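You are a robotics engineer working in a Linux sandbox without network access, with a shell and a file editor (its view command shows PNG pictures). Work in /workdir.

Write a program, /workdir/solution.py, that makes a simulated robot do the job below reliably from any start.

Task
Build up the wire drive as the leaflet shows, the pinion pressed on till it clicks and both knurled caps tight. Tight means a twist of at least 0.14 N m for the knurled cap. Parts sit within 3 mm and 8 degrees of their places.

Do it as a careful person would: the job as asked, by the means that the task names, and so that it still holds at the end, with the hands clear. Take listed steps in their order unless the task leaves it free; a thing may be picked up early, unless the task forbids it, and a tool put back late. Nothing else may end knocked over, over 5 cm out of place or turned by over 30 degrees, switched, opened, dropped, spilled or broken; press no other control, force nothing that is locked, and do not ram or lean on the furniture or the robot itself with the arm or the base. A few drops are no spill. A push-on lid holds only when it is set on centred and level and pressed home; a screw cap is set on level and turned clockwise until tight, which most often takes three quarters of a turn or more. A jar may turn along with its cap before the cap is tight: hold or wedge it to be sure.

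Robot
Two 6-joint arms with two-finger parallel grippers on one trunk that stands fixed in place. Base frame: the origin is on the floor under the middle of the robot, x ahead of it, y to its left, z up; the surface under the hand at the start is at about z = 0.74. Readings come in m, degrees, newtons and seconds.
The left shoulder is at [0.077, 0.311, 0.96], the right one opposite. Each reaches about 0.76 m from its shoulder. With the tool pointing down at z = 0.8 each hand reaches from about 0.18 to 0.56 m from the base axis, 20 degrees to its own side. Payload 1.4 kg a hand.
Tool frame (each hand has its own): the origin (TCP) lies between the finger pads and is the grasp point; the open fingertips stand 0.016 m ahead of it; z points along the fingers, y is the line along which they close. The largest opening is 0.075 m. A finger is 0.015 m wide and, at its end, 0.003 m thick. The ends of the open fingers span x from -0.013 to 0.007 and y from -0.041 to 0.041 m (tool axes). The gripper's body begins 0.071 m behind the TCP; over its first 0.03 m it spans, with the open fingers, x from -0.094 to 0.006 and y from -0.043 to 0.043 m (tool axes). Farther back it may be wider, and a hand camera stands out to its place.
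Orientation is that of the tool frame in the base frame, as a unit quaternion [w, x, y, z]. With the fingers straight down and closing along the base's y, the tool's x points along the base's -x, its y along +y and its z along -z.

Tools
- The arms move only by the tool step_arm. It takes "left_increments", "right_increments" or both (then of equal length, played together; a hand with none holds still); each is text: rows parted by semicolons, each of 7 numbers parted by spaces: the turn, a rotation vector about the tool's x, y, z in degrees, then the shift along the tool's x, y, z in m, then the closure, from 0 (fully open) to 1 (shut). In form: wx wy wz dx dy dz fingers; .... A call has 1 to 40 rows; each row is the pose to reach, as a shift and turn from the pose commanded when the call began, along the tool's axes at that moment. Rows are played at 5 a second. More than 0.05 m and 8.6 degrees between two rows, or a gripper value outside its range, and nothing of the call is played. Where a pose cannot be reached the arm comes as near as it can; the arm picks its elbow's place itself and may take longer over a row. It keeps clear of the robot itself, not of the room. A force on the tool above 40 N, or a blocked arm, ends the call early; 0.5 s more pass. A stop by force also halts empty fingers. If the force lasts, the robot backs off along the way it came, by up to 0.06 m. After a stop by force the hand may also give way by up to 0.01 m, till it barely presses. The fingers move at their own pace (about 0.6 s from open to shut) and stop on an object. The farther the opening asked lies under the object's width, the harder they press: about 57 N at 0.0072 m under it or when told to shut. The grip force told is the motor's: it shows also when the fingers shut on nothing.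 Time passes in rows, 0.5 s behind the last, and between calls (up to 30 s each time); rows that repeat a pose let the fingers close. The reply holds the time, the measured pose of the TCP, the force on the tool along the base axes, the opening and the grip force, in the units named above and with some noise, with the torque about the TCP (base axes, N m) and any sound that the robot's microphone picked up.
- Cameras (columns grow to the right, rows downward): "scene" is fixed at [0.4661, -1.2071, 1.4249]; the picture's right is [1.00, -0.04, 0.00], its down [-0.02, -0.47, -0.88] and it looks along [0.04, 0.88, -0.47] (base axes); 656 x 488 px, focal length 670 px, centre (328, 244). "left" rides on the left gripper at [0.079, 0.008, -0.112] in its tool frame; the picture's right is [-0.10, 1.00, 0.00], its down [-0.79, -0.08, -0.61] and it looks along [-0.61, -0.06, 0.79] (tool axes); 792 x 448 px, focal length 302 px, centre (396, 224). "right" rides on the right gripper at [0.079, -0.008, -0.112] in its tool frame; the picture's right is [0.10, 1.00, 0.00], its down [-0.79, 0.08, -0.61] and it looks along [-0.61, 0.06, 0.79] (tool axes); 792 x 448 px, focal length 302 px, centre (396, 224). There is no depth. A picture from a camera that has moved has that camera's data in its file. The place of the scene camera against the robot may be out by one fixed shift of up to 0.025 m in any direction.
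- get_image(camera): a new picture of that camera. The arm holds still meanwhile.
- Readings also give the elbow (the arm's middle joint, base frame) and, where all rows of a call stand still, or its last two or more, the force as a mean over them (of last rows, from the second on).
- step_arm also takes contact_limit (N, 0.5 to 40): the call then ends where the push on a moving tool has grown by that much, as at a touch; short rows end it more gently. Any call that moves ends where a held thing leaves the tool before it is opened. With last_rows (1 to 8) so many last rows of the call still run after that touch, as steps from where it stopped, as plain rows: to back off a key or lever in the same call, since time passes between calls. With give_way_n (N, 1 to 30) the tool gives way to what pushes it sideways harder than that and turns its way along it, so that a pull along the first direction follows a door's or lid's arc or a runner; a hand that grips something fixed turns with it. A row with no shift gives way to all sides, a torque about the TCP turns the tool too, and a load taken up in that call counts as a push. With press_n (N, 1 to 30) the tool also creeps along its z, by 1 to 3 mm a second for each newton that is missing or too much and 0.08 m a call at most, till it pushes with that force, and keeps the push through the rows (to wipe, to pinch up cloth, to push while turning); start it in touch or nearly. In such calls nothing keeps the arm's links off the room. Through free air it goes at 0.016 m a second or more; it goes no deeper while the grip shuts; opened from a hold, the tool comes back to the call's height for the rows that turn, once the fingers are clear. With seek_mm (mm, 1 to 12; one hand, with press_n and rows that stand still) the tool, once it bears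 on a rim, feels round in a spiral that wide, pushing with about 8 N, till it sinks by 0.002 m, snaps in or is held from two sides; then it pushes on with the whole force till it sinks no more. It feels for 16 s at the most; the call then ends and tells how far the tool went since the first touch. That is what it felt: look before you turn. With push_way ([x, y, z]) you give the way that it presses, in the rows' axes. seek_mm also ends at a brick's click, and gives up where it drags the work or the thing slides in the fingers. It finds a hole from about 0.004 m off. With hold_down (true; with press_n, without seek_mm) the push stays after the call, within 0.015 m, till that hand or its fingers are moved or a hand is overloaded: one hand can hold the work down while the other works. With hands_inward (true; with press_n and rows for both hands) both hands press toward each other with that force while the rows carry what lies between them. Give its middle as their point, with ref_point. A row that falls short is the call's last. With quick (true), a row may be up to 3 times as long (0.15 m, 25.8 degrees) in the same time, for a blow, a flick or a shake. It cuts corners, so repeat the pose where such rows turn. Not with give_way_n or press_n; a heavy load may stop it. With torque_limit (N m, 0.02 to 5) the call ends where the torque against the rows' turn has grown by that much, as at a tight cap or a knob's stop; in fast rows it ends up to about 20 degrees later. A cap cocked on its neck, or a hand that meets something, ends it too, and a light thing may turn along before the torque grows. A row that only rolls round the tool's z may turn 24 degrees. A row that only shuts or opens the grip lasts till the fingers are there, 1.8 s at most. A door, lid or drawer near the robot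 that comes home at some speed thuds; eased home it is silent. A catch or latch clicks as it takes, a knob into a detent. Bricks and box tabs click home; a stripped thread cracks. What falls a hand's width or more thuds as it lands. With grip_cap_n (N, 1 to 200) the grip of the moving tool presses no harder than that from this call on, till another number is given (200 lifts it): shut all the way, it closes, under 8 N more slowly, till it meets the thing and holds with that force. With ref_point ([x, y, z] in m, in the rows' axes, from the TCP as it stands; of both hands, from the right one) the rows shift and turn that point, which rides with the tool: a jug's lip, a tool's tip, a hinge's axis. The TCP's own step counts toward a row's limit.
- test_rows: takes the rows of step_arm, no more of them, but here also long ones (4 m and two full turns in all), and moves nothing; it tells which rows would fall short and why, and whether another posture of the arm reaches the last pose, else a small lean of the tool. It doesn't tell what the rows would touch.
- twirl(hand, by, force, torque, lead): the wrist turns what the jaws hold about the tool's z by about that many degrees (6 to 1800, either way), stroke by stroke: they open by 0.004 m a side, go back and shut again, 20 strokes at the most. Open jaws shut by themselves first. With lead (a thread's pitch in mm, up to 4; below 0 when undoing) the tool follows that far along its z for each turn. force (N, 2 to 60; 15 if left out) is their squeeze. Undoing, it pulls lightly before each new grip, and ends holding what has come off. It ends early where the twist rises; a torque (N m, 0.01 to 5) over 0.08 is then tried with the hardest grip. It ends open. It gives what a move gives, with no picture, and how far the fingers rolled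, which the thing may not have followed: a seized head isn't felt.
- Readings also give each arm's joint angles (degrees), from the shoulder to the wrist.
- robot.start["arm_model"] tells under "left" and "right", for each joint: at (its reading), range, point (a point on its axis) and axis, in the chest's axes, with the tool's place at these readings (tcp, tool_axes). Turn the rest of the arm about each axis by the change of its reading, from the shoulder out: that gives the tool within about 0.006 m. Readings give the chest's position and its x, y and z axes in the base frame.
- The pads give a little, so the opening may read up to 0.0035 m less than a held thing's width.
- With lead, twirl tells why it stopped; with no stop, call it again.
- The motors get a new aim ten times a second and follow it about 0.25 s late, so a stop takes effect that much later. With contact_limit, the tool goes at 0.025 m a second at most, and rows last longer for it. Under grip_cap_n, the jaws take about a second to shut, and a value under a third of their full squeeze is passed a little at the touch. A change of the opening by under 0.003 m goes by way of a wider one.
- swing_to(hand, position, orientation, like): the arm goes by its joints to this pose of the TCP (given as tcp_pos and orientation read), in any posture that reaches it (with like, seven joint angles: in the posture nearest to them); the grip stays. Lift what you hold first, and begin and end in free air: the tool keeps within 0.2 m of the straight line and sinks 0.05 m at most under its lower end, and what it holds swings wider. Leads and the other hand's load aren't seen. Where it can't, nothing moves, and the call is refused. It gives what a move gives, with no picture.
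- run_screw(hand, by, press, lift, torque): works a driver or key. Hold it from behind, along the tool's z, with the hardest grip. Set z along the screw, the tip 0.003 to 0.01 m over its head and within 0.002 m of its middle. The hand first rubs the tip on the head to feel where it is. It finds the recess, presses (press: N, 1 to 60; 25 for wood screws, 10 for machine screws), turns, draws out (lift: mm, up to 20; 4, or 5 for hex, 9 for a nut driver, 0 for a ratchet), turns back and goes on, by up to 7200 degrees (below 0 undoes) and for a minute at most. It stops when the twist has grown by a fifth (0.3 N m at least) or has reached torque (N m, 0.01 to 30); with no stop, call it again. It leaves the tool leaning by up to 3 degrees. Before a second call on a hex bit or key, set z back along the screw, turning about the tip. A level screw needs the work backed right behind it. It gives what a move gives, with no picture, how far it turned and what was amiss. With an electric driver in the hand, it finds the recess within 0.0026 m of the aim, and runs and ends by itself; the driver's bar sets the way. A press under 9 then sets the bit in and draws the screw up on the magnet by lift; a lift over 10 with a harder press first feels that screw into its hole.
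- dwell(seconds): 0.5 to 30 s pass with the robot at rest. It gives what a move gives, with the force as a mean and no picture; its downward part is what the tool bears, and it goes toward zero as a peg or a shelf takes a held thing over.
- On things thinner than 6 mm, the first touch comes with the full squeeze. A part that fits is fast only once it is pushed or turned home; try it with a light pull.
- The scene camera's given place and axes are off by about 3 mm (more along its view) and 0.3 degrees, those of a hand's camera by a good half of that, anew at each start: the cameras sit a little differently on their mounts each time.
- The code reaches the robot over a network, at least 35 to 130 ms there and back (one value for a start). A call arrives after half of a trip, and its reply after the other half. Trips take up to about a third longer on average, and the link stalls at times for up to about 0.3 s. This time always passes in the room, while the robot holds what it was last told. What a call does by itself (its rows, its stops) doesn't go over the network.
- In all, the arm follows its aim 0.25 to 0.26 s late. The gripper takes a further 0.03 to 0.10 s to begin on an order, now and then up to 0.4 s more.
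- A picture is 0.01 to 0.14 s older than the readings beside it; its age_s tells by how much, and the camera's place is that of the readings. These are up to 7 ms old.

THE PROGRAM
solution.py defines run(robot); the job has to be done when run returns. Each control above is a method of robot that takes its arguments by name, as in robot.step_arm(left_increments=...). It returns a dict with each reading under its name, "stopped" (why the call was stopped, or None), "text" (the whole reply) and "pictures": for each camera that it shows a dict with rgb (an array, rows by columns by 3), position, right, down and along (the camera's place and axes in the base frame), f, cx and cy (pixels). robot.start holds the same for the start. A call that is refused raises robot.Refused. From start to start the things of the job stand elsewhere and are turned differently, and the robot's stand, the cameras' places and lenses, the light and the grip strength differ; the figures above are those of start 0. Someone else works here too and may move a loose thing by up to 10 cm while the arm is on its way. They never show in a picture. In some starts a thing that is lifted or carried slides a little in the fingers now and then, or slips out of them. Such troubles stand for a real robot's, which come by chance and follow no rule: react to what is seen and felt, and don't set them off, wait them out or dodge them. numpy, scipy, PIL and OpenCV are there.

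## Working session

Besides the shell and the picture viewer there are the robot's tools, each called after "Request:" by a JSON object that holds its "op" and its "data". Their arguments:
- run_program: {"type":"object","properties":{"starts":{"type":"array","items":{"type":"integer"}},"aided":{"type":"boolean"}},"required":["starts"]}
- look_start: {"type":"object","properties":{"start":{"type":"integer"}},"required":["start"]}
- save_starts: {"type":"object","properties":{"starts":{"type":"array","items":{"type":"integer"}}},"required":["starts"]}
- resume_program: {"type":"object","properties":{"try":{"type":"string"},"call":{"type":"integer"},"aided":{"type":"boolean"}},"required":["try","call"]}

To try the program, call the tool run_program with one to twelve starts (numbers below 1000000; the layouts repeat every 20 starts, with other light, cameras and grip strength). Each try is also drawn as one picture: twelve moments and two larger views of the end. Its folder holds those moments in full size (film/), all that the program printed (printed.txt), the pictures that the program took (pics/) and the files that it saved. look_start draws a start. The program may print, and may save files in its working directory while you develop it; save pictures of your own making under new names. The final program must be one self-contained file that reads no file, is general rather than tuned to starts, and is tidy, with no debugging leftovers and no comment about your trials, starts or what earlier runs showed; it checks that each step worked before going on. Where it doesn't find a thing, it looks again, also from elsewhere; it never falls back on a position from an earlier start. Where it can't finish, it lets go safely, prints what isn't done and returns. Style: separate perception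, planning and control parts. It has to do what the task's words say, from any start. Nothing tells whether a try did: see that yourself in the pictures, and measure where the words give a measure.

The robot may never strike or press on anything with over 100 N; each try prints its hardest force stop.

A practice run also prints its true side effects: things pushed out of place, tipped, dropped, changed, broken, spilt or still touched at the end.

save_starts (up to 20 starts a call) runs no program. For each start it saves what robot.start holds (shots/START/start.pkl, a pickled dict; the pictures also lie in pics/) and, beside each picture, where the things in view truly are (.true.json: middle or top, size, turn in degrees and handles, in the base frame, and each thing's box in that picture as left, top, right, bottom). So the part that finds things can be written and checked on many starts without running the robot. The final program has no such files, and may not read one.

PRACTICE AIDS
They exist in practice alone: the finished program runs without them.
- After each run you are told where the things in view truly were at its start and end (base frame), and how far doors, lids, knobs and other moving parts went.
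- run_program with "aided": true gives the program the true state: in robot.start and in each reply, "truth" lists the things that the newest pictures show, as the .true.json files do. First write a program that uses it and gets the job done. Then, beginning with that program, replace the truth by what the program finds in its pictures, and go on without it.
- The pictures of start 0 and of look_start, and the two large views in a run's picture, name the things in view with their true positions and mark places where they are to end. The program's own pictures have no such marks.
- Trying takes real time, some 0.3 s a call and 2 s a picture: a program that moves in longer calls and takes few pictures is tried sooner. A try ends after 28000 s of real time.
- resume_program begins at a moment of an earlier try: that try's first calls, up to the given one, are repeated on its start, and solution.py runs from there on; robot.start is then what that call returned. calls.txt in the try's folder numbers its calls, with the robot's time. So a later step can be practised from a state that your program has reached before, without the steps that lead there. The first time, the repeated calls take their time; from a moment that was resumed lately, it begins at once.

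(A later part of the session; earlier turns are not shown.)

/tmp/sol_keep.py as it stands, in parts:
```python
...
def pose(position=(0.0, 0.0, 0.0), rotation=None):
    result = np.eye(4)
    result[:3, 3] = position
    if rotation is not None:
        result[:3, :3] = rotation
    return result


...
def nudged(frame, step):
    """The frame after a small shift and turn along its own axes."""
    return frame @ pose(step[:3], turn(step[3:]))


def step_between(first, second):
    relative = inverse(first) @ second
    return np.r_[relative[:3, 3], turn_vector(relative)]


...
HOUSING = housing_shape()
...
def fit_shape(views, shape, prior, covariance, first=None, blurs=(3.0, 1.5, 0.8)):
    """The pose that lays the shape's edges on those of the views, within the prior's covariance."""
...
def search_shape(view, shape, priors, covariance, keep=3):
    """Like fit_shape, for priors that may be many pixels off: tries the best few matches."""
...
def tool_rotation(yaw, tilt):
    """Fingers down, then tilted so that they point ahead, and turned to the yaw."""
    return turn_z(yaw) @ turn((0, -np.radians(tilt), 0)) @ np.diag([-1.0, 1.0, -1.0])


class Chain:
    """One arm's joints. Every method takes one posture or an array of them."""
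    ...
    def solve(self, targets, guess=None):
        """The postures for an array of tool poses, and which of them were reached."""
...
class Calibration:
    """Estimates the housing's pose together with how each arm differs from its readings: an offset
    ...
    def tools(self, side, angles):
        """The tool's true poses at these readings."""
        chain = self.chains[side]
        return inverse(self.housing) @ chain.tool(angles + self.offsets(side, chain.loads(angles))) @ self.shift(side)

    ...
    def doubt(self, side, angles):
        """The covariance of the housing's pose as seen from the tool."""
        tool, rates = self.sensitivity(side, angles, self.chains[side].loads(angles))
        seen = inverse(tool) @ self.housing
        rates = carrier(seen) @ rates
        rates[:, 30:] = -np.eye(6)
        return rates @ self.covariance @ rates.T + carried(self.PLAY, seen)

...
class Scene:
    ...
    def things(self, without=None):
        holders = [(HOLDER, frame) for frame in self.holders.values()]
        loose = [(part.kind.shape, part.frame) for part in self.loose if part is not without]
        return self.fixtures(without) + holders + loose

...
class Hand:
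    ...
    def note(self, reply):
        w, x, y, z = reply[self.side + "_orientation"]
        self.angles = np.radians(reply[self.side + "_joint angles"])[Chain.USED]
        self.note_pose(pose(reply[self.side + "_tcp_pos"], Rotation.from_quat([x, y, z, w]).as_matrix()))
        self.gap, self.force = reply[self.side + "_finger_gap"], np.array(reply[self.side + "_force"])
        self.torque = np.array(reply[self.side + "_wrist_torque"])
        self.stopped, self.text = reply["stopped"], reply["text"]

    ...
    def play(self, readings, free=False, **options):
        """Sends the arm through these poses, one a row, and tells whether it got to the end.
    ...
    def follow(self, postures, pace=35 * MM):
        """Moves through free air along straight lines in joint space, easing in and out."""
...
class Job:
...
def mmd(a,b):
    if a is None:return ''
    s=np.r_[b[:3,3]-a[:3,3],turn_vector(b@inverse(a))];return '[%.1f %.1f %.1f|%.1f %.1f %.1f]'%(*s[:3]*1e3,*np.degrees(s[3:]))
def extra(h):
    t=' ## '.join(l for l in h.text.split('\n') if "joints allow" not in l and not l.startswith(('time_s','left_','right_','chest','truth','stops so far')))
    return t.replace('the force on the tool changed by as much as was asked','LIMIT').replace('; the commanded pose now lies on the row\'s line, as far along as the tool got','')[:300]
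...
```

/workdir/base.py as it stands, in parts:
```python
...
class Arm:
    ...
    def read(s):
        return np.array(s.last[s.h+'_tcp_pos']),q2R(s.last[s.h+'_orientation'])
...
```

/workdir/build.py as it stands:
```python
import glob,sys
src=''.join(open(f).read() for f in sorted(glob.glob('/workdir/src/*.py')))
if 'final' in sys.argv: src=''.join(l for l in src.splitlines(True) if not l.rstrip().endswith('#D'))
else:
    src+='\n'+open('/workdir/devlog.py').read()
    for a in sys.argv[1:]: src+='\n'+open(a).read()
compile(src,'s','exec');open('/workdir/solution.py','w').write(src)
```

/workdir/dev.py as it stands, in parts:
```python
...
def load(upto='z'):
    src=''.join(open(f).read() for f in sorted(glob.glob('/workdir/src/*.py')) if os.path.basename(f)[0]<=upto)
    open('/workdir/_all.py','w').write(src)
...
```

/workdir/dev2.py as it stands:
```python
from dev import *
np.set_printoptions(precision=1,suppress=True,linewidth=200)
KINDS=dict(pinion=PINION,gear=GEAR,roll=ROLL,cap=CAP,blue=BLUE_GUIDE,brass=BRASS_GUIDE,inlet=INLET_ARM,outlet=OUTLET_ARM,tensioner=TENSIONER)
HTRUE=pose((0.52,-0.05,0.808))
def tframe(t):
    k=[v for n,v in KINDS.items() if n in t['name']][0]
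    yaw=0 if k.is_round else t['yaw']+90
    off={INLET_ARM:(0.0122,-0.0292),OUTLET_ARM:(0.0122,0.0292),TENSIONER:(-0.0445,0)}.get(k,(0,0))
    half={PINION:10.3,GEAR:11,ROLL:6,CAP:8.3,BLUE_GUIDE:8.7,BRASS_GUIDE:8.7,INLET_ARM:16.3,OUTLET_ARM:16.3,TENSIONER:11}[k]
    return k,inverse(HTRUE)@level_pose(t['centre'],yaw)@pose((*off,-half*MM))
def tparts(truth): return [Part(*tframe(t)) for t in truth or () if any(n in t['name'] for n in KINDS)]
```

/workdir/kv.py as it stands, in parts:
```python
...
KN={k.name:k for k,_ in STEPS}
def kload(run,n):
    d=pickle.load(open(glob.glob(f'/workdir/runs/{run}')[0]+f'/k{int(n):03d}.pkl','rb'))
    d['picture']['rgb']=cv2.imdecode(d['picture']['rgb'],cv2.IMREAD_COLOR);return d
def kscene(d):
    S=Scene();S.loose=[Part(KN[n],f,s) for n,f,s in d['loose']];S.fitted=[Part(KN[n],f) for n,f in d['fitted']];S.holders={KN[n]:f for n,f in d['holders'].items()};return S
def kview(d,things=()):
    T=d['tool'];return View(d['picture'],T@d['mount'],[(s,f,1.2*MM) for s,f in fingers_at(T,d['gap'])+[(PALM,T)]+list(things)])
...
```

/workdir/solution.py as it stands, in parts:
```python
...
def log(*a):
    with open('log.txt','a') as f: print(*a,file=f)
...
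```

Request:
{"op": "resume_program", "data": {"try": "027_start4", "call": 324, "aided": false}}

```text
start 4: the program ran to its end; ended at 676 s after 67 calls; force stops 0; side effects: none; picture: runs/031_start4/film.png
truly, at the start (base frame, m): brass wire guide middle [0.49, -0.235, 0.766], turned -90.0 degrees; blue wire guide middle [0.49, -0.295, 0.766], turned -90.0 degrees; drive gear middle [0.494, 0.217, 0.751], turned -115.0 degrees; feed roll middle [0.563, 0.148, 0.746], turned -97.0 degrees; inlet pressure arm middle [0.627, -0.138, 0.756], turned -92.0 degrees; tensioner middle [0.458, -0.414, 0.751], turned -177.0 degrees; drive gear middle [0.439, 0.284, 0.751], turned -82.0 degrees; feed roll middle [0.666, 0.159, 0.746], turned -78.0 degrees; outlet pressure arm middle [0.576, -0.292, 0.756], turned -74.0 degrees; tensioner middle [0.612, -0.421, 0.751], turned -179.0 degrees; motor pinion middle [0.417, 0.144, 0.75], turned -121.0 degrees; knurled cap middle [0.5, 0.28, 0.748], turned -105.0 degrees; knurled cap middle [0.572, 0.287, 0.748], turned -112.0 degrees
truly, at the end (base frame, m): brass wire guide middle [0.539, -0.05, 0.817], turned -90.0 degrees; blue wire guide middle [0.539, 0.042, 0.817], turned -89.0 degrees; drive gear middle [0.52, -0.018, 0.819], turned -145.0 degrees; feed roll middle [0.52, -0.018, 0.823], turned -128.0 degrees; inlet pressure arm middle [0.627, -0.138, 0.756], turned -92.0 degrees; tensioner middle [0.458, -0.414, 0.751], turned -177.0 degrees; drive gear middle [0.52, -0.082, 0.819], turned -126.0 degrees; feed roll middle [0.519, -0.082, 0.823], turned -108.0 degrees; outlet pressure arm middle [0.576, -0.292, 0.756], turned -74.0 degrees; tensioner middle [0.612, -0.421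, 0.751], turned -179.0 degrees; motor pinion middle [0.506, -0.05, 0.819], turned -140.0 degrees; knurled cap middle [0.522, -0.079, 0.844], turned -145.0 degrees; knurled cap middle [0.52, -0.018, 0.839], turned -152.0 degrees; leaflet middle [0.806, -0.128, 0.873], turned -89.0 degrees
```

```bash
cd /workdir && cut -c1-260 runs/031_start4/log.txt | grep -v "^left_\|^chest"
```

```text
STROKE right 144 96.0
9
    r rows 3  miss [12.4  4.4  5. ] F [-4.  -2.3 -0.8] T [ 1. -2. -1.] gap 34.2 
AT 0 [12.2 3.9 5.4|1.4 -2.7 3.1]
[ 19.9  60.5  35.5  81.3  62.4 -75.9]
time_s: 653.0
right_tcp_pos: [0.5297, -0.0886, 0.8883]
right_orientation: [-0.152, 0.744, -0.621, -0.196]
right_force: [-4.0, -2.3, -0.8]
right_wrist_torque: [0.01, -0.02, -0.01]
right_finger_gap: 0.0342
right_grasp_force: 0.1
right_joint angles: [19.6, 64.6, 0.0, 26.4, 85.0, 61.5, -79.6]
right_elbow: [0.3005, -0.2115, 1.0743]
right joints allow a turn about the tool's z of: [0.0, -30.0]
  W 653.00 [11.6 4.0 4.4|1.2 -2.4 3.1] [ -0.2   5.  -10.6   4.7  -0.8  -3.7]
  W 653.00 [10.9 3.9 4.3|1.2 -2.2 3.1] [ -0.2   5.  -10.7   4.9  -0.8  -3.7]
  W 653.00 [10.6 3.5 4.3|1.2 -2.2 3.1] [ -0.2   4.9 -10.4   4.8  -0.8  -3.7]
  W 653.00 [10.6 3.5 4.4|1.2 -2.2 3.1] [ -0.2   4.9 -10.4   4.9  -0.8  -3.7]
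  W 653.00 [11.2 4.0 5.3|1.3 -2.4 3.1] [ -0.2   4.7 -10.3   4.6  -0.9  -3.7]
  W 653.00 [11.2 4.0 5.4|1.3 -2.4 3.1] [ -0.2   4.8 -10.3   4.7  -0.9  -3.7]
  W 653.00 [11.2 4.0 5.4|1.3 -2.4 3.1] [ -0.2   4.8 -10.4   4.7  -0.9  -3.7]
  W 653.00 [11.2 4.0 5.4|1.3 -2.4 3.1] [ -0.2   4.8 -10.4   4.7  -0.9  -3.7]
  W 653.00 [11.1 4.0 5.4|1.3 -2.4 3.1] [ -0.2   4.8 -10.4   4.7  -0.9  -3.7]
  W 653.00 [11.1 4.0 5.4|1.3 -2.4 3.1] [ -0.2   4.8 -10.4   4.7  -0.9  -3.7]
  W 653.00 [11.1 4.0 5.4|1.3 -2.4 3.1] [ -0.2   4.8 -10.3   4.7  -0.9  -3.7]
  W 653.00 [11.1 4.0 5.4|1.3 -2.4 3.1] [ -0.2   4.8 -10.3   4.7  -0.9  -3.7]
    r rows 12  miss [ 2.2  0.9 -1.6] F [-1.  -1.8  0. ] T [-3.  4.  5.] gap 34.2 
AT 70 [2.2 0.7 -1.3|0.7 -0.5 2.9]
[25.  39.2 76.2 39.4 90.6 -2.5]
time_s: 657.4
right_tcp_pos: [0.514, -0.0924, 0.8768]
right_orientation: [0.219, -0.253, 0.941, 0.05]
right_force: [-1.0, -1.8, 0.0]
right_wrist_torque: [-0.03, 0.04, 0.05]
right_finger_gap: 0.0342
right_grasp_force: 0.1
right_joint angles: [24.5, 39.1, 0.0, 76.7, 38.2, 88.6, -5.2]
right_elbow: [0.2301, -0.2223, 1.1663]
right joints allow a turn about the tool's z of: [120.0, -110.0]
  W 657.40 [3.6 0.9 -0.1|0.7 -0.7 2.8] [-0.5  0.1  0.1 -1.  -1.9 -2.7]
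  W 657.40 [3.6 1.0 -0.1|0.7 -0.7 2.8] [-0.5  0.1  0.1 -1.  -2.  -2.7]
  W 657.40 [3.5 1.0 -0.2|0.7 -0.7 2.9] [-0.5  0.1  0.1 -1.1 -2.  -2.7]
  W 657.40 [3.4 0.9 -0.2|0.7 -0.7 2.9] [-0.5  0.1  0.1 -1.1 -2.  -2.7]
  W 657.40 [3.4 0.9 -0.2|0.7 -0.7 2.9] [-0.5  0.1  0.1 -1.1 -2.  -2.7]
    r rows 12  miss [3.7 0.7 0.2] F [0.8 1.1 0.5] T [-3.  1.  0.] gap 34.2 
AT 0 [3.6 0.5 -0.1|-0.0 -0.3 1.9]
[ 19.9  60.5  35.5  81.3  62.4 -75.9]
time_s: 660.9
right_tcp_pos: [0.521, -0.0923, 0.8835]
right_orientation: [-0.131, 0.735, -0.634, -0.201]
right_force: [0.8, 1.1, 0.5]
right_wrist_torque: [-0.03, 0.01, 0.0]
right_finger_gap: 0.0342
right_grasp_force: 0.1
right_joint angles: [19.8, 64.3, 0.0, 27.9, 85.8, 62.3, -78.1]
right_elbow: [0.3046, -0.2121, 1.079]
right joints allow a turn about the tool's z of: [0.0, -30.0]
  W 660.90 [3.8 1.1 -3.3|-0.2 0.1 2.0] [ 0.   5.3 -9.6  5.6 -0.  -2.3]
  W 660.90 [3.1 0.9 -0.5|-0.2 -0.1 2.0] [ 0.   4.5 -8.8  5.3 -0.1 -2.3]
  W 660.90 [3.1 1.1 0.4|-0.1 -0.2 2.0] [ 0.   4.3 -8.6  5.3 -0.1 -2.3]
  W 660.90 [3.3 0.6 -0.3|-0.2 -0.1 2.0] [-0.   4.4 -8.5  5.2 -0.1 -2.3]
  W 660.90 [3.2 1.1 1.1|-0.1 -0.3 2.0] [ 0.   4.1 -8.3  5.1 -0.1 -2.3]
  W 660.90 [4.0 1.4 1.7|-0.0 -0.5 2.0] [ 0.   4.1 -8.4  4.9 -0.1 -2.3]
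  W 660.90 [5.2 1.7 1.5|0.0 -0.7 2.0] [ 0.   4.3 -8.7  4.8 -0.  -2.3]
  W 660.90 [5.6 1.9 1.5|0.1 -0.8 2.0] [ 0.   4.3 -8.7  4.7 -0.  -2.3]
  W 660.90 [5.9 1.9 1.5|0.1 -0.9 2.0] [ 0.   4.3 -8.7  4.7 -0.  -2.3]
  W 660.90 [5.9 1.9 1.6|0.1 -0.9 2.0] [ 0.   4.2 -8.6  4.6 -0.  -2.3]
  W 660.90 [5.9 1.9 1.5|0.1 -0.9 2.0] [ 0.   4.2 -8.6  4.6 -0.  -2.3]
  W 660.90 [5.9 1.8 1.8|0.1 -0.9 2.0] [ 0.   4.2 -8.6  4.6 -0.  -2.3]
  W 660.90 [5.9 1.8 2.0|0.1 -0.9 2.0] [ 0.   4.2 -8.6  4.6 -0.  -2.3]
  W 660.90 [5.9 1.8 1.8|0.1 -0.9 2.0] [ 0.   4.2 -8.6  4.6 -0.  -2.3]
  W 660.90 [5.9 1.8 1.9|0.1 -0.9 2.0] [ 0.   4.1 -8.5  4.6 -0.  -2.3]
  W 660.90 [5.9 1.8 1.9|0.1 -0.9 2.0] [ 0.   4.1 -8.5  4.5 -0.  -2.3]
  W 660.90 [5.6 1.8 1.0|0.1 -0.8 2.0] [ 0.   4.1 -8.2  4.4 -0.  -2.3]
  W 660.90 [5.2 1.6 0.4|0.0 -0.7 2.0] [ 0.   4.1 -8.1  4.4 -0.  -2.3]
  W 660.90 [5.2 1.6 0.4|0.0 -0.7 2.0] [ 0.   4.1 -8.1  4.4 -0.  -2.3]
  W 660.90 [5.2 1.6 0.4|0.0 -0.7 2.0] [ 0.   4.1 -8.1  4.4 -0.  -2.3]
  W 660.90 [5.2 1.6 0.4|0.0 -0.7 2.0] [ 0.   4.1 -8.1  4.4 -0.  -2.3]
  W 660.90 [5.2 1.6 0.4|0.0 -0.7 2.0] [ 0.   4.1 -8.1  4.4 -0.  -2.3]
    r rows 23  miss [5.2 1.4 5.3] F [ 1.8  1.3 -0.1] T [-3. -1. -1.] gap 34.2 
AT 144 [5.2 1.3 6.4|1.1 -1.6 2.1]
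[ 30.8  59.7  36.9  81.  120.8  75.2]
time_s: 668.5
right_tcp_pos: [0.5172, -0.0866, 0.8907]
right_orientation: [0.234, 0.358, 0.895, -0.126]
right_force: [1.8, 1.3, -0.1]
right_wrist_torque: [-0.03, -0.01, -0.01]
right_finger_gap: 0.0342
right_grasp_force: 0.0
right_joint angles: [30.4, 57.0, 0.0, 41.0, 76.5, 120.3, 72.6]
right_elbow: [0.2705, -0.1803, 1.1039]
right joints allow a turn about the tool's z of: [40.0, -20.0]
  W 668.50 [4.1 1.2 5.4|1.0 -1.4 2.1] [-0.2 -2.9  4.5 -4.6 -0.5 -2.6]
  W 668.50 [3.8 1.1 5.1|1.0 -1.3 2.1] [-0.2 -2.9  4.6 -4.6 -0.5 -2.6]
  W 668.50 [3.8 1.1 4.9|1.0 -1.3 2.1] [-0.2 -2.9  4.6 -4.6 -0.5 -2.6]
  W 668.50 [3.8 1.1 4.9|1.0 -1.3 2.1] [-0.2 -2.9  4.6 -4.6 -0.5 -2.6]
  W 668.50 [3.8 1.1 4.9|1.0 -1.3 2.1] [-0.2 -2.9  4.6 -4.6 -0.5 -2.6]
  W 668.50 [3.8 1.1 4.9|1.0 -1.3 2.1] [-0.2 -2.9  4.6 -4.6 -0.5 -2.6]
  W 668.50 [3.8 1.0 4.9|1.0 -1.3 2.1] [-0.2 -2.9  4.6 -4.6 -0.5 -2.6]
  W 668.50 [3.8 1.0 4.9|1.0 -1.3 2.1] [-0.2 -2.9  4.6 -4.6 -0.5 -2.6]
  W 668.50 [3.8 1.0 4.9|1.0 -1.3 2.1] [-0.2 -2.9  4.6 -4.6 -0.5 -2.6]
  W 668.50 [3.8 1.0 4.9|1.0 -1.3 2.1] [-0.2 -2.9  4.6 -4.6 -0.5 -2.6]
  W 668.50 [3.8 1.1 4.9|1.0 -1.3 2.1] [-0.2 -2.9  4.6 -4.6 -0.5 -2.6]
  W 668.50 [3.8 1.1 4.9|1.0 -1.3 2.1] [-0.2 -2.9  4.6 -4.6 -0.5 -2.6]
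    r rows 20  miss [5.9 1.2 3.7] F [-4.  -0.5 -1.4] T [-3. -5.  2.] gap 34.2 
AT 20 [5.8 1.0 3.9|0.4 -1.3 1.3]
[ 20.7  48.6  58.1  60.1  67.  -53.2]
time_s: 674.6
right_tcp_pos: [0.5214, -0.0925, 0.8844]
right_orientation: [0.172, -0.613, 0.755, 0.158]
right_force: [-4.0, -0.5, -1.4]
right_wrist_torque: [-0.03, -0.05, 0.02]
right_finger_gap: 0.0342
right_grasp_force: 0.0
right_joint angles: [20.4, 49.1, 0.0, 56.6, 60.4, 66.5, -54.8]
right_elbow: [0.2638, -0.2244, 1.1334]
right joints allow a turn about the tool's z of: [180.0, -60.0]
  W 674.60 [6.6 1.2 4.1|0.4 -1.3 1.3] [-0.2  0.8 -2.1  0.6 -0.4 -1.6]
  W 674.60 [6.6 1.2 4.2|0.4 -1.4 1.3] [-0.2  0.7 -2.1  0.6 -0.4 -1.6]
  W 674.60 [6.6 1.2 4.3|0.4 -1.4 1.3] [-0.2  0.7 -2.1  0.6 -0.4 -1.6]
  W 674.60 [6.7 1.2 4.3|0.4 -1.4 1.3] [-0.2  0.7 -2.1  0.6 -0.4 -1.6]
  W 674.60 [6.8 1.2 4.3|0.4 -1.4 1.3] [-0.2  0.8 -2.2  0.6 -0.4 -1.6]
  W 674.60 [6.8 1.2 4.3|0.4 -1.4 1.3] [-0.2  0.8 -2.2  0.6 -0.4 -1.6]
  W 674.60 [6.8 1.2 4.3|0.4 -1.4 1.3] [-0.2  0.8 -2.2  0.6 -0.4 -1.6]
  W 674.60 [6.8 1.2 4.3|0.4 -1.4 1.3] [-0.2  0.8 -2.2  0.6 -0.4 -1.6]
  W 674.60 [6.8 1.2 4.3|0.4 -1.4 1.3] [-0.2  0.8 -2.2  0.6 -0.4 -1.6]
  W 674.60 [6.8 1.2 4.3|0.4 -1.4 1.3] [-0.2  0.8 -2.2  0.6 -0.4 -1.6]
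END call 391 t=675 cpu=2
```

```bash
cd /workdir && grep -ln "swing_to" *.py src_v1/* runs/*/solution.py | head; grep -h "swing" runs/*/calls.txt | head -3; cat > t24.py <<'E'
import re,glob,numpy as np
np.set_printoptions(precision=1,suppress=True,linewidth=200)
for f in sorted(glob.glob('runs/018*/log.txt')+glob.glob('runs/02[07]*/log.txt')):
    for side in 'lr':
        v=[np.array(r[1].split(),float) for r in re.finditer(r'    %s rows (?:1[2-9]|2[0-9]|3\d)  miss \[(.*?)\]'%side,open(f).read())]
        v=np.array(v);print(f[5:-8],side,len(v),'mean',v.mean(0),'sd',v.std(0),'thirds',[x.mean(0) for x in np.array_split(v,3)])
E
python t24.py
```

```text
018_start0 l 20 mean [ 0.3  0.3 -0.1] sd [1.2 0.9 1.8] thirds [array([-0.6, -0. ,  0.1]), array([0.4, 0.3, 0.8]), array([ 1.1,  0.8, -1.5])]
018_start0 r 64 mean [ 0.3 -2.9 -0.8] sd [ 1.2 25.   7.6] thirds [array([-0. ,  0.2,  0.4]), array([0.7, 0.2, 0.2]), array([ 0.4, -9.2, -3. ])]
018_start3 l 17 mean [ 0.2  0.3 -0.3] sd [1.1 0.7 1.8] thirds [array([-0. ,  0.1, -0.8]), array([-0.1,  0.4,  0.1]), array([ 0.8,  0.6, -0.2])]
018_start3 r 90 mean [-0.4  0.1  0.4] sd [1.2 1.1 1.3] thirds [array([0.3, 0.1, 0.5]), array([-0.5,  0.5,  0.4]), array([-1. , -0.2,  0.3])]
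018_start8 l 17 mean [ 0.6 -0.1 -0.4] sd [1.5 1.  1.7] thirds [array([ 0.1, -0.7, -0.3]), array([ 0.3,  0.2, -1. ]), array([1.5, 0.3, 0.1])]
018_start8 r 51 mean [ 0.1 -0.1  0.5] sd [1.3 1.2 1.4] thirds [array([-0.2, -0.2,  0.1]), array([0.6, 0. , 0.9]), array([-0.2, -0.2,  0.5])]
020_start17 l 16 mean [-0.4  0.2 -0.1] sd [1.2 1.3 1.7] thirds [array([-0.5,  0.3, -0.9]), array([-0.3,  0.1,  0.3]), array([-0.3,  0.1,  0.6])]
020_start17 r 47 mean [-1.8  1.3 -0.5] sd [14.5  9.8  6.7] thirds [array([-6.3,  3.9, -2.5]), array([ 0.8, -0. ,  0.6]), array([ 0.2, -0.1,  0.4])]
020_start2 l 22 mean [-0.2  0.3 -0.4] sd [1.4 1.  1.8] thirds [array([-0.4,  0.5,  0.4]), array([-0.8,  0.3, -0.6]), array([ 0.5,  0. , -1.2])]
020_start2 r 49 mean [-0.  -0.1  0.6] sd [1.3 0.9 1.5] thirds [array([-0.1, -0.4,  0.6]), array([ 0.4, -0. ,  0.7]), array([-0.4,  0.1,  0.4])]
027_start13 l 19 mean [-0.5  0.5 -0.1] sd [1.  0.7 1.5] thirds [array([-0.4,  0.4, -0.6]), array([-0.8,  0.8,  0.4]), array([-0.3,  0.3, -0. ])]
027_start13 r 44 mean [ 0.2 -0.1  0.5] sd [1.5 0.7 1.4] thirds [array([-0.4, -0.2,  0.1]), array([ 0.9, -0.2,  1.2]), array([0.2, 0.2, 0.2])]
027_start18 l 17 mean [-0.   0.1  0.3] sd [1.1 0.9 1.4] thirds [array([0. , 0. , 0.3]), array([-0.2,  0.2,  0.5]), array([ 0.2,  0.2, -0. ])]
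027_start18 r 46 mean [ 0.3 -0.2  0.4] sd [1.3 0.7 1.4] thirds [array([-0.2, -0.2,  0.4]), array([ 1.3, -0.1,  0.7]), array([-0.2, -0.1,  0. ])]
027_start19 l 10 mean [-0.2 -0.2  1.2] sd [1.1 0.8 1.7] thirds [array([-0. ,  0.1,  1. ]), array([-0.3, -0.7,  0.9]), array([-0.3, -0.1,  1.9])]
027_start19 r 9 mean [ 0.1 -0.5 -0.4] sd [1.  0.9 1. ] thirds [array([ 0.1,  0.4, -0.5]), array([ 0. , -0.9, -0.7]), array([ 0.3, -0.9, -0.1])]
027_start4 l 22 mean [-0.2  0.5 -0.2] sd [1.8 1.  1.7] thirds [array([-0.5,  0.7, -1.3]), array([-0.7,  0.3,  0.3]), array([0.6, 0.6, 0.7])]
027_start4 r 154 mean [-0.4  0.1 -0.1] sd [2.6 1.1 1.9] thirds [array([-1.6, -0. , -0.2]), array([ 0.2,  0.3, -0. ]), array([ 0.1,  0. , -0. ])]
027_start5 l 14 mean [-0.6  0.   0.1] sd [1.1 0.8 1.8] thirds [array([-0.7, -0.6,  0.8]), array([-1.4,  0.6, -0.8]), array([0.5, 0.1, 0.3])]
027_start5 r 6 mean [-0.2  0.2 -0.2] sd [1.4 1.  1.3] thirds [array([ 0. ,  0. , -0.4]), array([ 0.9, -0.1, -0.2]), array([-1.6,  0.7, -0.2])]
```

```bash
cd /workdir && cat > exp_swing.py <<'E'
def _run(robot):
    job=Job(robot);rig=job.rig;h=rig.hands['right']
    def swing(T,like=None):
        x,y,z,w=Rotation.from_matrix(T[:3,:3]).as_quat();t=_now[0]
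        q=np.insert(np.degrees(h.chain.solve([T],h.angles)[0][0]),2,0.0)
        r=robot.swing_to(hand='right',position=T[:3,3].tolist(),orientation=[w,x,y,z],like=q.tolist());h.note(r);h.command=T
        log('SWING %.1fs'%(_now[0]-t),mmd(T,h.reading),extra(h),list(r['pictures']) if r.get('pictures') else '')
    def centre(T):
        out=[]
        for ax in range(3):
          for s in (1,-1):
            h.play([nudged(T,np.r_[np.eye(3)[ax]*s*0.01,np.eye(3)[ax]*s*0.05]),T,T]);out.append(step_between(T,h.reading))
        out=np.mean(out,0);log('CENTRE',out[:3]*1e3,np.degrees(out[3:]))
    swing(h.reading);centre(h.command)
    for pos,yaw,tilt in (((0.42,-0.2,0.93),30,25),((0.5,-0.15,0.93),80,30)):
        T=pose(pos,tool_rotation(yaw,tilt));h.follow(h.chain.solve([T])[0]);log('FOLLOW',mmd(T,h.reading));h.command=T;centre(T)
        swing(T);centre(T)
        T2=nudged(T,[0.003,0.002,0,0,0.02,0.02]);swing(T2);centre(T2)
        T2=nudged(T,[0.03,0.02,0,0,0.1,0.2]);swing(T2);centre(T2)
E
python build.py exp_swing.py
```

```text
(no output)
```

Request:
{"op": "run_program", "data": {"starts": [4], "aided": true}}

```text
start 4: the program ran to its end; ended at 78 s after 63 calls; force stops 0; side effects: none; picture: runs/032_start4/film.png
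truly, at the start (base frame, m): brass wire guide middle [0.49, -0.235, 0.766], turned -90.0 degrees; blue wire guide middle [0.49, -0.295, 0.766], turned -90.0 degrees; drive gear middle [0.494, 0.217, 0.751], turned -115.0 degrees; feed roll middle [0.563, 0.148, 0.746], turned -97.0 degrees; inlet pressure arm middle [0.627, -0.138, 0.756], turned -92.0 degrees; tensioner middle [0.458, -0.414, 0.751], turned -177.0 degrees; drive gear middle [0.439, 0.284, 0.751], turned -82.0 degrees; feed roll middle [0.666, 0.159, 0.746], turned -78.0 degrees; outlet pressure arm middle [0.576, -0.292, 0.756], turned -74.0 degrees; tensioner middle [0.612, -0.421, 0.751], turned -179.0 degrees; motor pinion middle [0.417, 0.144, 0.75], turned -121.0 degrees; knurled cap middle [0.5, 0.28, 0.748], turned -105.0 degrees; knurled cap middle [0.572, 0.287, 0.748], turned -112.0 degrees
truly, at the end (base frame, m): brass wire guide middle [0.49, -0.235, 0.766], turned -90.0 degrees; blue wire guide middle [0.49, -0.295, 0.766], turned -90.0 degrees; drive gear middle [0.494, 0.217, 0.751], turned -115.0 degrees; inlet pressure arm middle [0.627, -0.138, 0.756], turned -92.0 degrees; tensioner middle [0.458, -0.414, 0.751], turned -177.0 degrees; drive gear middle [0.439, 0.284, 0.751], turned -82.0 degrees; feed roll middle [0.666, 0.159, 0.746], turned -78.0 degrees; outlet pressure arm middle [0.576, -0.292, 0.756], turned -74.0 degrees; tensioner middle [0.612, -0.421, 0.751], turned -179.0 degrees; motor pinion middle [0.417, 0.144, 0.75], turned -121.0 degrees; knurled cap middle [0.5, 0.28, 0.748], turned -105.0 degrees; knurled cap middle [0.572, 0.287, 0.748], turned -112.0 degrees; leaflet middle [0.806, -0.128, 0.873], turned -89.0 degrees
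```

```bash
cd /workdir && cut -c1-260 runs/032_start4/log.txt | grep -v " rows "
```

```text
fingers 0.96 [-0.4 0.5 1.6|-0.0 -0.0 0.0]
fingers 0.95 [3.0 -0.3 -2.0|-0.0 0.0 0.0]
SWING 1.2s [0.0 -0.1 0.0|0.0 0.0 0.0]  
CENTRE [0.4 0.8 0.9] [0.  0.  0.1]
FOLLOW [-0.9 -1.4 0.3|-0.3 0.1 0.2]
CENTRE [ 0.6  0.6 -0. ] [-0.  0. -0.]
SWING 0.8s [-0.3 0.6 0.2|0.0 -0.1 0.2]  
CENTRE [-0.4 -0.3 -0.4] [-0.1  0.1  0.1]
SWING 0.8s [0.3 0.8 0.8|0.2 -0.4 0.3]  
CENTRE [-0.4  0.7  0.6] [-0.1 -0.1 -0.1]
SWING 0.9s [1.3 0.5 -0.3|-0.1 -0.1 0.6]  
CENTRE [ 0.4 -0.5  0.3] [0.1 0.  0.1]
FOLLOW [-0.1 -1.5 0.1|-0.1 -0.3 -0.5]
CENTRE [-0.3  0.7  0. ] [-0.1  0.1  0. ]
SWING 0.8s [-0.6 0.3 0.9|0.0 -0.0 0.3]  
CENTRE [ 0.3 -0.7  0.4] [-0.  0.  0.]
SWING 0.8s [0.4 0.8 -0.6|0.3 -0.1 0.4]  
CENTRE [-0.2  0.  -0.3] [-0.  0.  0.]
SWING 0.8s [0.7 1.0 -0.7|0.1 -0.1 0.6]  
CENTRE [-0.4  0.6  0.7] [-0.1 -0.   0. ]
END call 63 t=78 cpu=1
```

```bash
cd /workdir && awk '/^HOOK/{f=1} f{print} /TROUBLE there/{if(f)exit}' runs/027_start5/log.txt | cut -c1-210 | grep -v "pic " | head -50; echo; awk '/^STEP tensioner right hold 1/{f=1} f{print} /^STEP tensioner right hold 0 0 25/{if(f)exit}' runs/027_start13/log.txt | cut -c1-250 | grep -v "housing" | tail -32
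```

```text
HOOK pinion left [ 89.1  76.6 -68. ] [ 2.1 60.   0. ] call 29 t=91 cpu=78
    l rows 18  miss [-0.1 -0.5  0.8] F [-4.2  1.3  0.5] T [ 3. -7.  0.] gap 0.0 
  housing 0.78 216 [2.7 1.4 -0.0|0.1 -0.1 0.2]
    l rows 8  miss [-0.4 -0.7  2.8] F [ 2.5 -0.1 -0.3] T [-5. -1. -2.] gap 0.0 
  housing 0.79 235 [-0.2 -2.6 -0.3|-0.0 0.0 -0.1]
    l rows 33 {'contact_limit': 20} miss [-0.4 -4.5  6.1] F [ 2.6 -2.   0.2] T [-3.  0.  1.] gap 0.0 
    l rows 8  miss [ 0.1  0.3 -3.9] F [ 4.4  0.2 -1.3] T [ 2. -2.  1.] gap 0.0 
STEP pinion left hold 0 0 40 yaws -50 -40 from [ 90.7 123.7 -68. ] to [-14.   0.   0.] cost 13 call 35 t=134 cpu=79
    l rows 17  miss [-1.6 -0.6  2.5] F [ 0.  -0.5  0.4] T [1. 2. 2.] gap 28.2 
  housing 0.79 369 [-0.6 0.5 -0.2|0.1 0.5 -0.1]
  locate 0.76 78 [0.4 -0.5 -0.5|-0.0 0.1 -0.0] TRUE [ 0.8 -0.6  0.2] yaw -26 tilt 0
    l rows 3  miss [-1.4  0.6  0.3] F [-3.7  1.5  0.7] T [ 1.  1. -1.] gap 24.0 
  housing 0.77 277 [-0.6 -1.3 0.2|-0.1 0.4 0.2]
  locate 0.76 75 [-0.1 -1.7 -0.4|-0.0 0.0 0.0] TRUE [1.  1.1 0.1] yaw -26 tilt 0
    l rows 7 {'contact_limit': 15} miss [2.1 1.4 3.5] F [-1.8  2.7  1.7] T [-17.   3.  -4.] gap 23.8 
  at grip [3.9 1.0 2.3|0.1 -0.6 0.2]
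    l rows 1 {'contact_limit': 10} miss [6.3 2.2 3.6] F [3.8 2.6 1.8] T [-18.  11.  -4.] gap 23.7 
  at grip [4.6 1.0 0.7|-0.0 -1.5 0.5]
    l rows 7  miss [ 1.3 -0.5 -1. ] F [ 4.6 -1.3 -0.7] T [-1. -6.  1.] gap 23.8 
TROUBLE the fingers missed the part call 42 t=151 cpu=85
STEP pinion left hold 0 0 44 yaws -80 -40 from [ 89.  120.9 -68. ] to [-14.   0.   0.] cost 18 call 42 t=151 cpu=86
    l rows 9  miss [ 0.8 -0.7  1.6] F [-1.8 -0.2  0.5] T [-1.  0.  3.] gap 25.8 
  housing 0.84 258 [0.8 -0.8 -0.6|-0.0 0.3 0.2]
  locate 0.76 88 [-0.1 0.6 -0.7|-0.0 0.1 -0.0] TRUE [-0.7 -1.1  0.4] yaw -25 tilt 0
    l rows 3  miss [-0.4  0.   2.2] F [-1.2 -0.6  0.8] T [2. 2. 3.] gap 33.8 
  housing 0.89 154 [0.5 -0.1 -0.0|-0.1 0.3 -0.1]
  locate 0.77 85 [-0.7 -1.8 -0.5|0.0 0.1 -0.0] TRUE [-0.   0.7  0.2] yaw -25 tilt 0
    l rows 7 {'contact_limit': 15} miss [-0.6 -0.1  1.4] F [-4.9  0.4  1. ] T [1. 1. 2.] gap 33.8 
  at grip [0.7 -0.4 -1.2|-0.1 -0.1 -0.2]
    l rows 1 {'grip_cap_n': 200} miss [-0.3  0.2  1.7] F [-1.2  0.1 -0.2] T [ 0.  0. -4.] gap 16.7 
  housing 0.85 43 [3.3 -1.3 -0.2|0.1 0.3 0.3]
  held 57 0.53 [-0.1 -0.1 -0.6|0.1 0.1 0.0] 0.64  TRUE [0.  0.3 0.8] yaw -25 tilt 0
    l rows 4 {'contact_limit': 25} miss [-0.9  0.1 -3.2] F [ 5.  -1.1 -1.4] T [0. 2. 4.] gap 16.7 
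TROUBLE there is no free path call 50 t=165 cpu=92

    r rows 17  miss [ 1.3 -0.3  1.3] F [0.  0.4 0.9] T [-4.  0.  4.] gap 32.6 
  pic 104 call 391 t=845 cpu=195
  locate 0.76 102 [2.1 -1.0 0.0|-0.1 0.0 -0.1] TRUE [-1.1  2.  -0. ] yaw -102 tilt 0
    r rows 3  miss [ 1.2 -0.  -0.2] F [-0.2 -0.1  1. ] T [-2. -1.  3.] gap 32.6 
  pic 105 call 393 t=847 cpu=196
  locate 0.79 86 [0.2 0.1 0.2|-0.1 0.0 0.7] TRUE [-1.3  1.9 -0.2] yaw -102 tilt 0
    r rows 6 {'contact_limit': 15} miss [2.2 0.3 0.6] F [ 0.6 -0.2  2.4] T [-3.  1. -2.] gap 32.6 
  at grip [0.9 0.9 0.4|-0.1 -0.5 -0.4]
    r rows 1 {'grip_cap_n': 200} miss [1.5 0.3 0.3] F [ 1.3 -0.1  2.3] T [-3.  7.  0.] gap 14.8 
  pic 106 call 396 t=850 cpu=196
  held 47 0.70 [-0.1 -0.1 -0.1|-0.2 -0.1 -0.1] 0.69  TRUE [-1.3  1.8 -0.2] yaw -99 tilt 0
    r rows 3 {'contact_limit': 25} miss [ 1.9  0.4 -1.9] F [ 0.4  0.6 -1. ] T [ 1. -5. -6.] gap 14.8 
    r rows 19  miss [-0.9 -0.  -1.7] F [ 3.6  1.5 -0.5] T [0. 2. 1.] gap 14.8 
  pic 107 call 399 t=856 cpu=197
  held 48 0.66 [-0.1 0.0 -0.0|-0.0 0.2 0.0] 0.70  0.67  TRUE [ 2.1  0.2 -1.4] yaw 1 tilt 0
    r rows 4  miss [-1.  -1.  -2.1] F [-0.5  0.3 -1.5] T [-2. -1. -2.] gap 14.8 
  pic 108 call 401 t=858 cpu=197
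  held 50 0.63 [-0.0 -0.0 0.0|-0.0 0.1 -0.0] 0.73  0.77  TRUE [-0.3  0.2  1.2] yaw 2 tilt 0
  aligned [-0.1 0.3 21.8|0.1 0.7 0.0]
    r rows 4 {'contact_limit': 14} miss [-0.5 -0.1 -1.2] F [ 2.9  1.3 -0.5] T [4. 2. 1.] gap 14.8 
  pic 109 call 403 t=860 cpu=198
  held 49 0.68 [0.0 -0.0 0.1|-0.1 0.1 -0.0] 0.77  0.82 [-0.8 -0.6 1.7|0.1 -0.9 2.7] SLID TRUE [-0.   0.  -0.7] yaw 2 tilt 0
  entered [-0.5 -0.6 17.7|0.3 -0.4 2.6]
    r rows 7 {'contact_limit': 15} miss [-0.2  0.   2. ] F [4.4 1.5 4.5] T [-3.  8. -1.] gap 14.8 
  down [-0.1 0.0 0.0|0.0 -0.3 0.4]
    r rows 1  miss [-0.2  0.2  0.4] F [2.8 1.  1.7] T [0. 7. 1.] gap 14.8 
    r rows 1  miss [0.7 0.7 1.4] F [-2.7 -0.7  1. ] T [1. 0. 1.] gap 28.5 
    r rows 6  miss [ 1.9  0.4 -0.2] F [-1.4  0.1 -0.4] T [ 3. -2.  0.] gap 28.5 
  pic 110 call 408 t=867 cpu=199
  inspect 0.56 0.89 79 [-0.8 1.1 0.2|-0.1 -0.2 0.9] [-3.2 -0.1 6.0|-0.9 1.7 -0.1] TRUE [ 0.5  0.  -0. ] yaw 0 tilt 2
TROUBLE the part does not sit right call 408 t=867 cpu=199
STEP tensioner right hold 0 0 25 yaws 0 0 from [-13.2 -68.1  21. ] to [-10. -68.  15.] cost 7 call 408 t=867 cpu=200
```

```bash
cd /workdir && grep -B1 -A12 "pic 110 " runs/027_start13/log.txt | cut -c1-200; python kv.py 027_start13 110 111 -f -o
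```

```text
  housing 0.61 301 [2.1 -0.3 -1.3|0.9 -0.3 0.2]
  pic 110 call 408 t=867 cpu=199
  inspect 0.56 0.89 79 [-0.8 1.1 0.2|-0.1 -0.2 0.9] [-3.2 -0.1 6.0|-0.9 1.7 -0.1] TRUE [ 0.5  0.  -0. ] yaw 0 tilt 2
TROUBLE the part does not sit right call 408 t=867 cpu=199
STEP tensioner right hold 0 0 25 yaws 0 0 from [-13.2 -68.1  21. ] to [-10. -68.  15.] cost 7 call 408 t=867 cpu=200
    r rows 9  miss [-0.3  0.2 -1.4] F [2.8 0.8 0.9] T [-2.  5.  3.] gap 13.5 
  housing 0.77 264 [-0.4 1.1 0.6|-0.1 -0.1 0.2]
  pic 111 call 410 t=871 cpu=200
  locate 0.82 127 [0.9 0.8 -0.8|0.2 -0.1 0.2] TRUE [ 2.8 -0.7 -5.2] yaw 0 tilt 2
    r rows 3  miss [1.1 0.7 2.6] F [0.4 1.2 1.1] T [ 1.  0. -3.] gap 15.7 
  housing 0.78 244 [-0.1 -0.8 -0.8|-0.1 -0.1 0.0]
  pic 112 call 412 t=873 cpu=202
  locate 0.79 125 [-0.1 -1.8 -1.8|0.2 -0.1 -0.4] TRUE [ 2.9  1.1 -4.2] yaw 0 tilt 2
    r rows 7 {'contact_limit': 15} miss [0.3 0.4 2.2] F [0.7 0.  1.5] T [-2.  0. -2.] gap 15.7 
```

View /workdir/v/a.png

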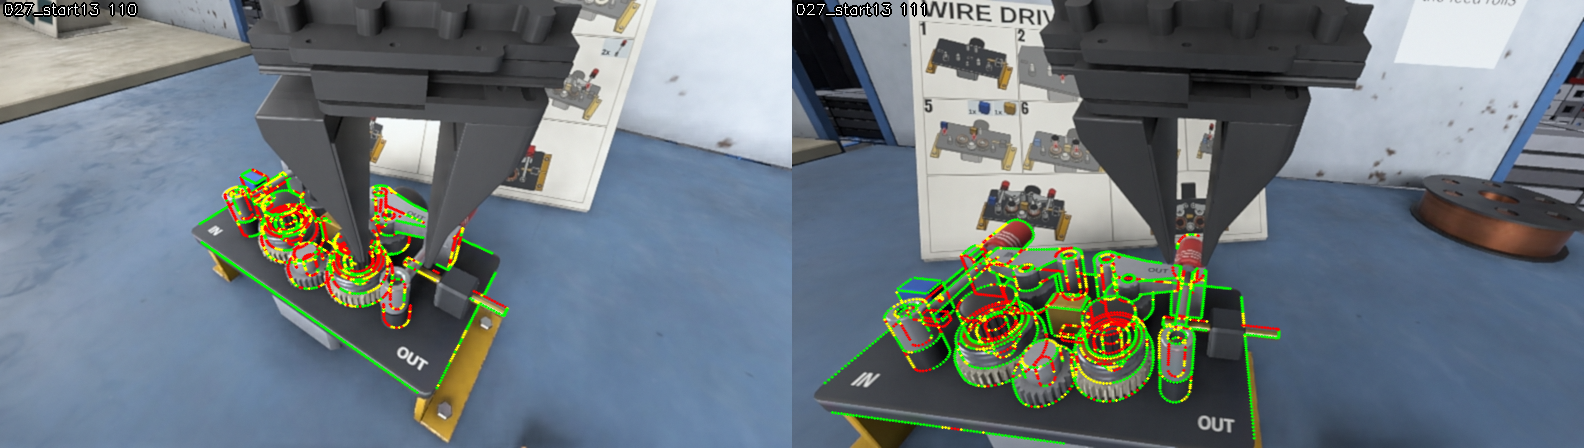

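```bash
cd /workdir && export OMP_NUM_THREADS=1 OPENBLAS_NUM_THREADS=1; cat > t25.py <<'E'
from kv import *
import re
for dd in sorted(sum([glob.glob('runs/'+a) for a in sys.argv[1:]],[])):
    run=dd[5:];txt=open(dd+'/log.txt').read();start=pickle.load(open(dd+'/start.pkl','rb'));C=Calibration({s:Chain(start,s) for s in('right','left')})
    for m in re.finditer(r'housing ([\d.]+) (\d+) (\[.*?\])\n  pic (\d+)',txt):
        n=int(m[4])
        if float(m[1])>0.72 or n<3 or int(m[2])<40: continue
        d=kload(run,n);C.__dict__.update(kload(run,n-1)['cal']);d['tool']=C.tools(d['side'],d['angles']);S=kscene(d)
        th=S.things()[1:]+([(KN[d['load']].shape,d['tool']@d['held'])] if d['load'] else [])
        v=kview(d,th);D=4*C.doubt(d['side'],d['angles']);I=np.eye(4)
        a=search_shape(v,HOUSING,[I],D,4);b=fit_shape([v],HOUSING,I,D);c=search_shape(v,HOUSING,[I],D,10)
        print(run,n,m[2],'%.2f %s  direct %.2f %s  ten %.2f %s'%(a.score,mmd(I,a.frame),b.score,mmd(a.frame,b.frame),c.score,mmd(a.frame,c.frame)),'<<<' if max(b.score,c.score)>a.score+0.03 else '',flush=True)
E
(timeout 500 python t25.py '027_start1*' > /tmp/a.out 2>&1 &); timeout 500 python t25.py '020*' '018_start3' > /tmp/b.out; sleep 10; cat /tmp/a.out /tmp/b.out | wc -l; cat /tmp/a.out /tmp/b.out | awk '$4<0.66 || /<<</' | cut -c1-190
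```

```text
102
027_start13 46 216 0.72 [-0.4 1.0 1.1|-1.3 0.2 -0.3]  direct 0.79 [1.1 -0.8 -2.4|1.3 0.0 0.4]  ten 0.78 [2.8 -0.7 0.0|-0.0 0.0 0.5] <<<
027_start13 89 326 0.63 [0.0 2.1 -0.5|0.4 -1.2 -0.2]  direct 0.60 [-0.6 -0.4 1.1|-0.3 0.9 0.4]  ten 0.63 [-0.0 -0.0 0.0|-0.0 -0.0 -0.0] 
027_start13 96 188 0.63 [-0.7 1.5 -0.1|0.5 0.3 -0.0]  direct 0.55 [2.4 -0.6 0.1|-0.5 -1.0 -0.2]  ten 0.64 [0.5 -0.2 0.8|-0.4 -0.7 0.2] 
027_start13 103 212 0.63 [-0.9 1.3 0.9|0.1 -0.1 0.1]  direct 0.63 [-0.0 0.0 -0.0|-0.0 0.0 -0.0]  ten 0.63 [0.0 0.0 0.0|0.0 0.0 0.0] 
027_start13 107 280 0.63 [1.6 1.2 -0.5|0.7 -0.1 0.3]  direct 0.67 [-2.0 -0.1 1.1|-0.5 -0.2 -0.1]  ten 0.67 [-2.0 -0.1 1.0|-0.5 -0.1 -0.1] <<<
027_start13 110 301 0.61 [2.1 -0.3 -1.3|0.9 -0.3 0.2]  direct 0.60 [-2.3 -0.3 1.6|-0.7 0.1 -0.2]  ten 0.61 [0.0 0.0 0.0|0.0 0.0 0.0] 
027_start18 79 364 0.65 [-0.0 0.6 1.7|-0.0 -0.2 0.1]  direct 0.64 [0.2 -0.3 -0.8|-0.4 0.6 -0.1]  ten 0.65 [-0.0 0.0 0.0|0.0 -0.0 -0.0] 
027_start18 95 245 0.64 [-0.8 1.3 0.4|0.4 0.1 -0.1]  direct 0.69 [0.2 -0.2 0.7|-0.4 -0.3 0.2]  ten 0.69 [0.2 -0.2 0.7|-0.4 -0.3 0.2] <<<
020_start17 110 323 0.58 [-0.4 0.9 0.5|0.1 0.0 0.2]  direct 0.58 [-0.0 0.0 0.0|-0.0 0.0 -0.0]  ten 0.58 [-0.0 -0.0 0.0|-0.0 0.0 0.0] 
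020_start17 119 230 0.65 [-0.9 1.4 0.7|0.1 -0.1 0.0]  direct 0.64 [-0.0 -0.0 0.0|0.0 0.0 0.0]  ten 0.65 [0.0 0.0 0.0|0.0 0.0 0.0] 
020_start2 148 274 0.63 [-0.7 1.4 -0.5|0.5 -0.9 -0.4]  direct 0.65 [-0.6 -0.5 1.2|-0.3 0.9 0.5]  ten 0.66 [-0.6 -0.5 1.2|-0.3 0.9 0.5] 
020_start2 152 226 0.65 [-0.1 -1.1 0.2|0.4 -0.2 -0.6]  direct 0.68 [0.2 -0.4 0.8|-0.3 0.2 0.4]  ten 0.68 [0.2 -0.4 0.8|-0.3 0.2 0.4] <<<
020_start2 153 202 0.69 [0.3 -1.3 -0.2|0.5 -1.0 -0.5]  direct 0.73 [-0.1 -0.4 0.7|-0.4 0.9 0.4]  ten 0.73 [-0.1 -0.3 0.7|-0.4 0.9 0.4] <<<
020_start2 157 231 0.63 [-1.0 0.9 1.1|0.1 0.0 0.2]  direct 0.62 [-0.0 -0.0 0.0|0.0 -0.0 -0.0]  ten 0.64 [0.0 -0.0 -0.0|0.0 -0.0 0.0] 
020_start2 164 239 0.62 [-0.6 1.2 0.7|0.3 0.0 0.1]  direct 0.62 [0.0 0.0 -0.0|-0.0 0.0 -0.0]  ten 0.62 [0.0 0.0 0.0|0.0 0.0 0.0] 
020_start2 180 288 0.64 [0.6 -0.9 1.2|0.0 -0.1 -0.0]  direct 0.63 [0.2 0.3 -0.3|0.1 -0.3 -0.1]  ten 0.65 [0.0 -0.0 0.0|0.0 0.0 -0.0] 
```

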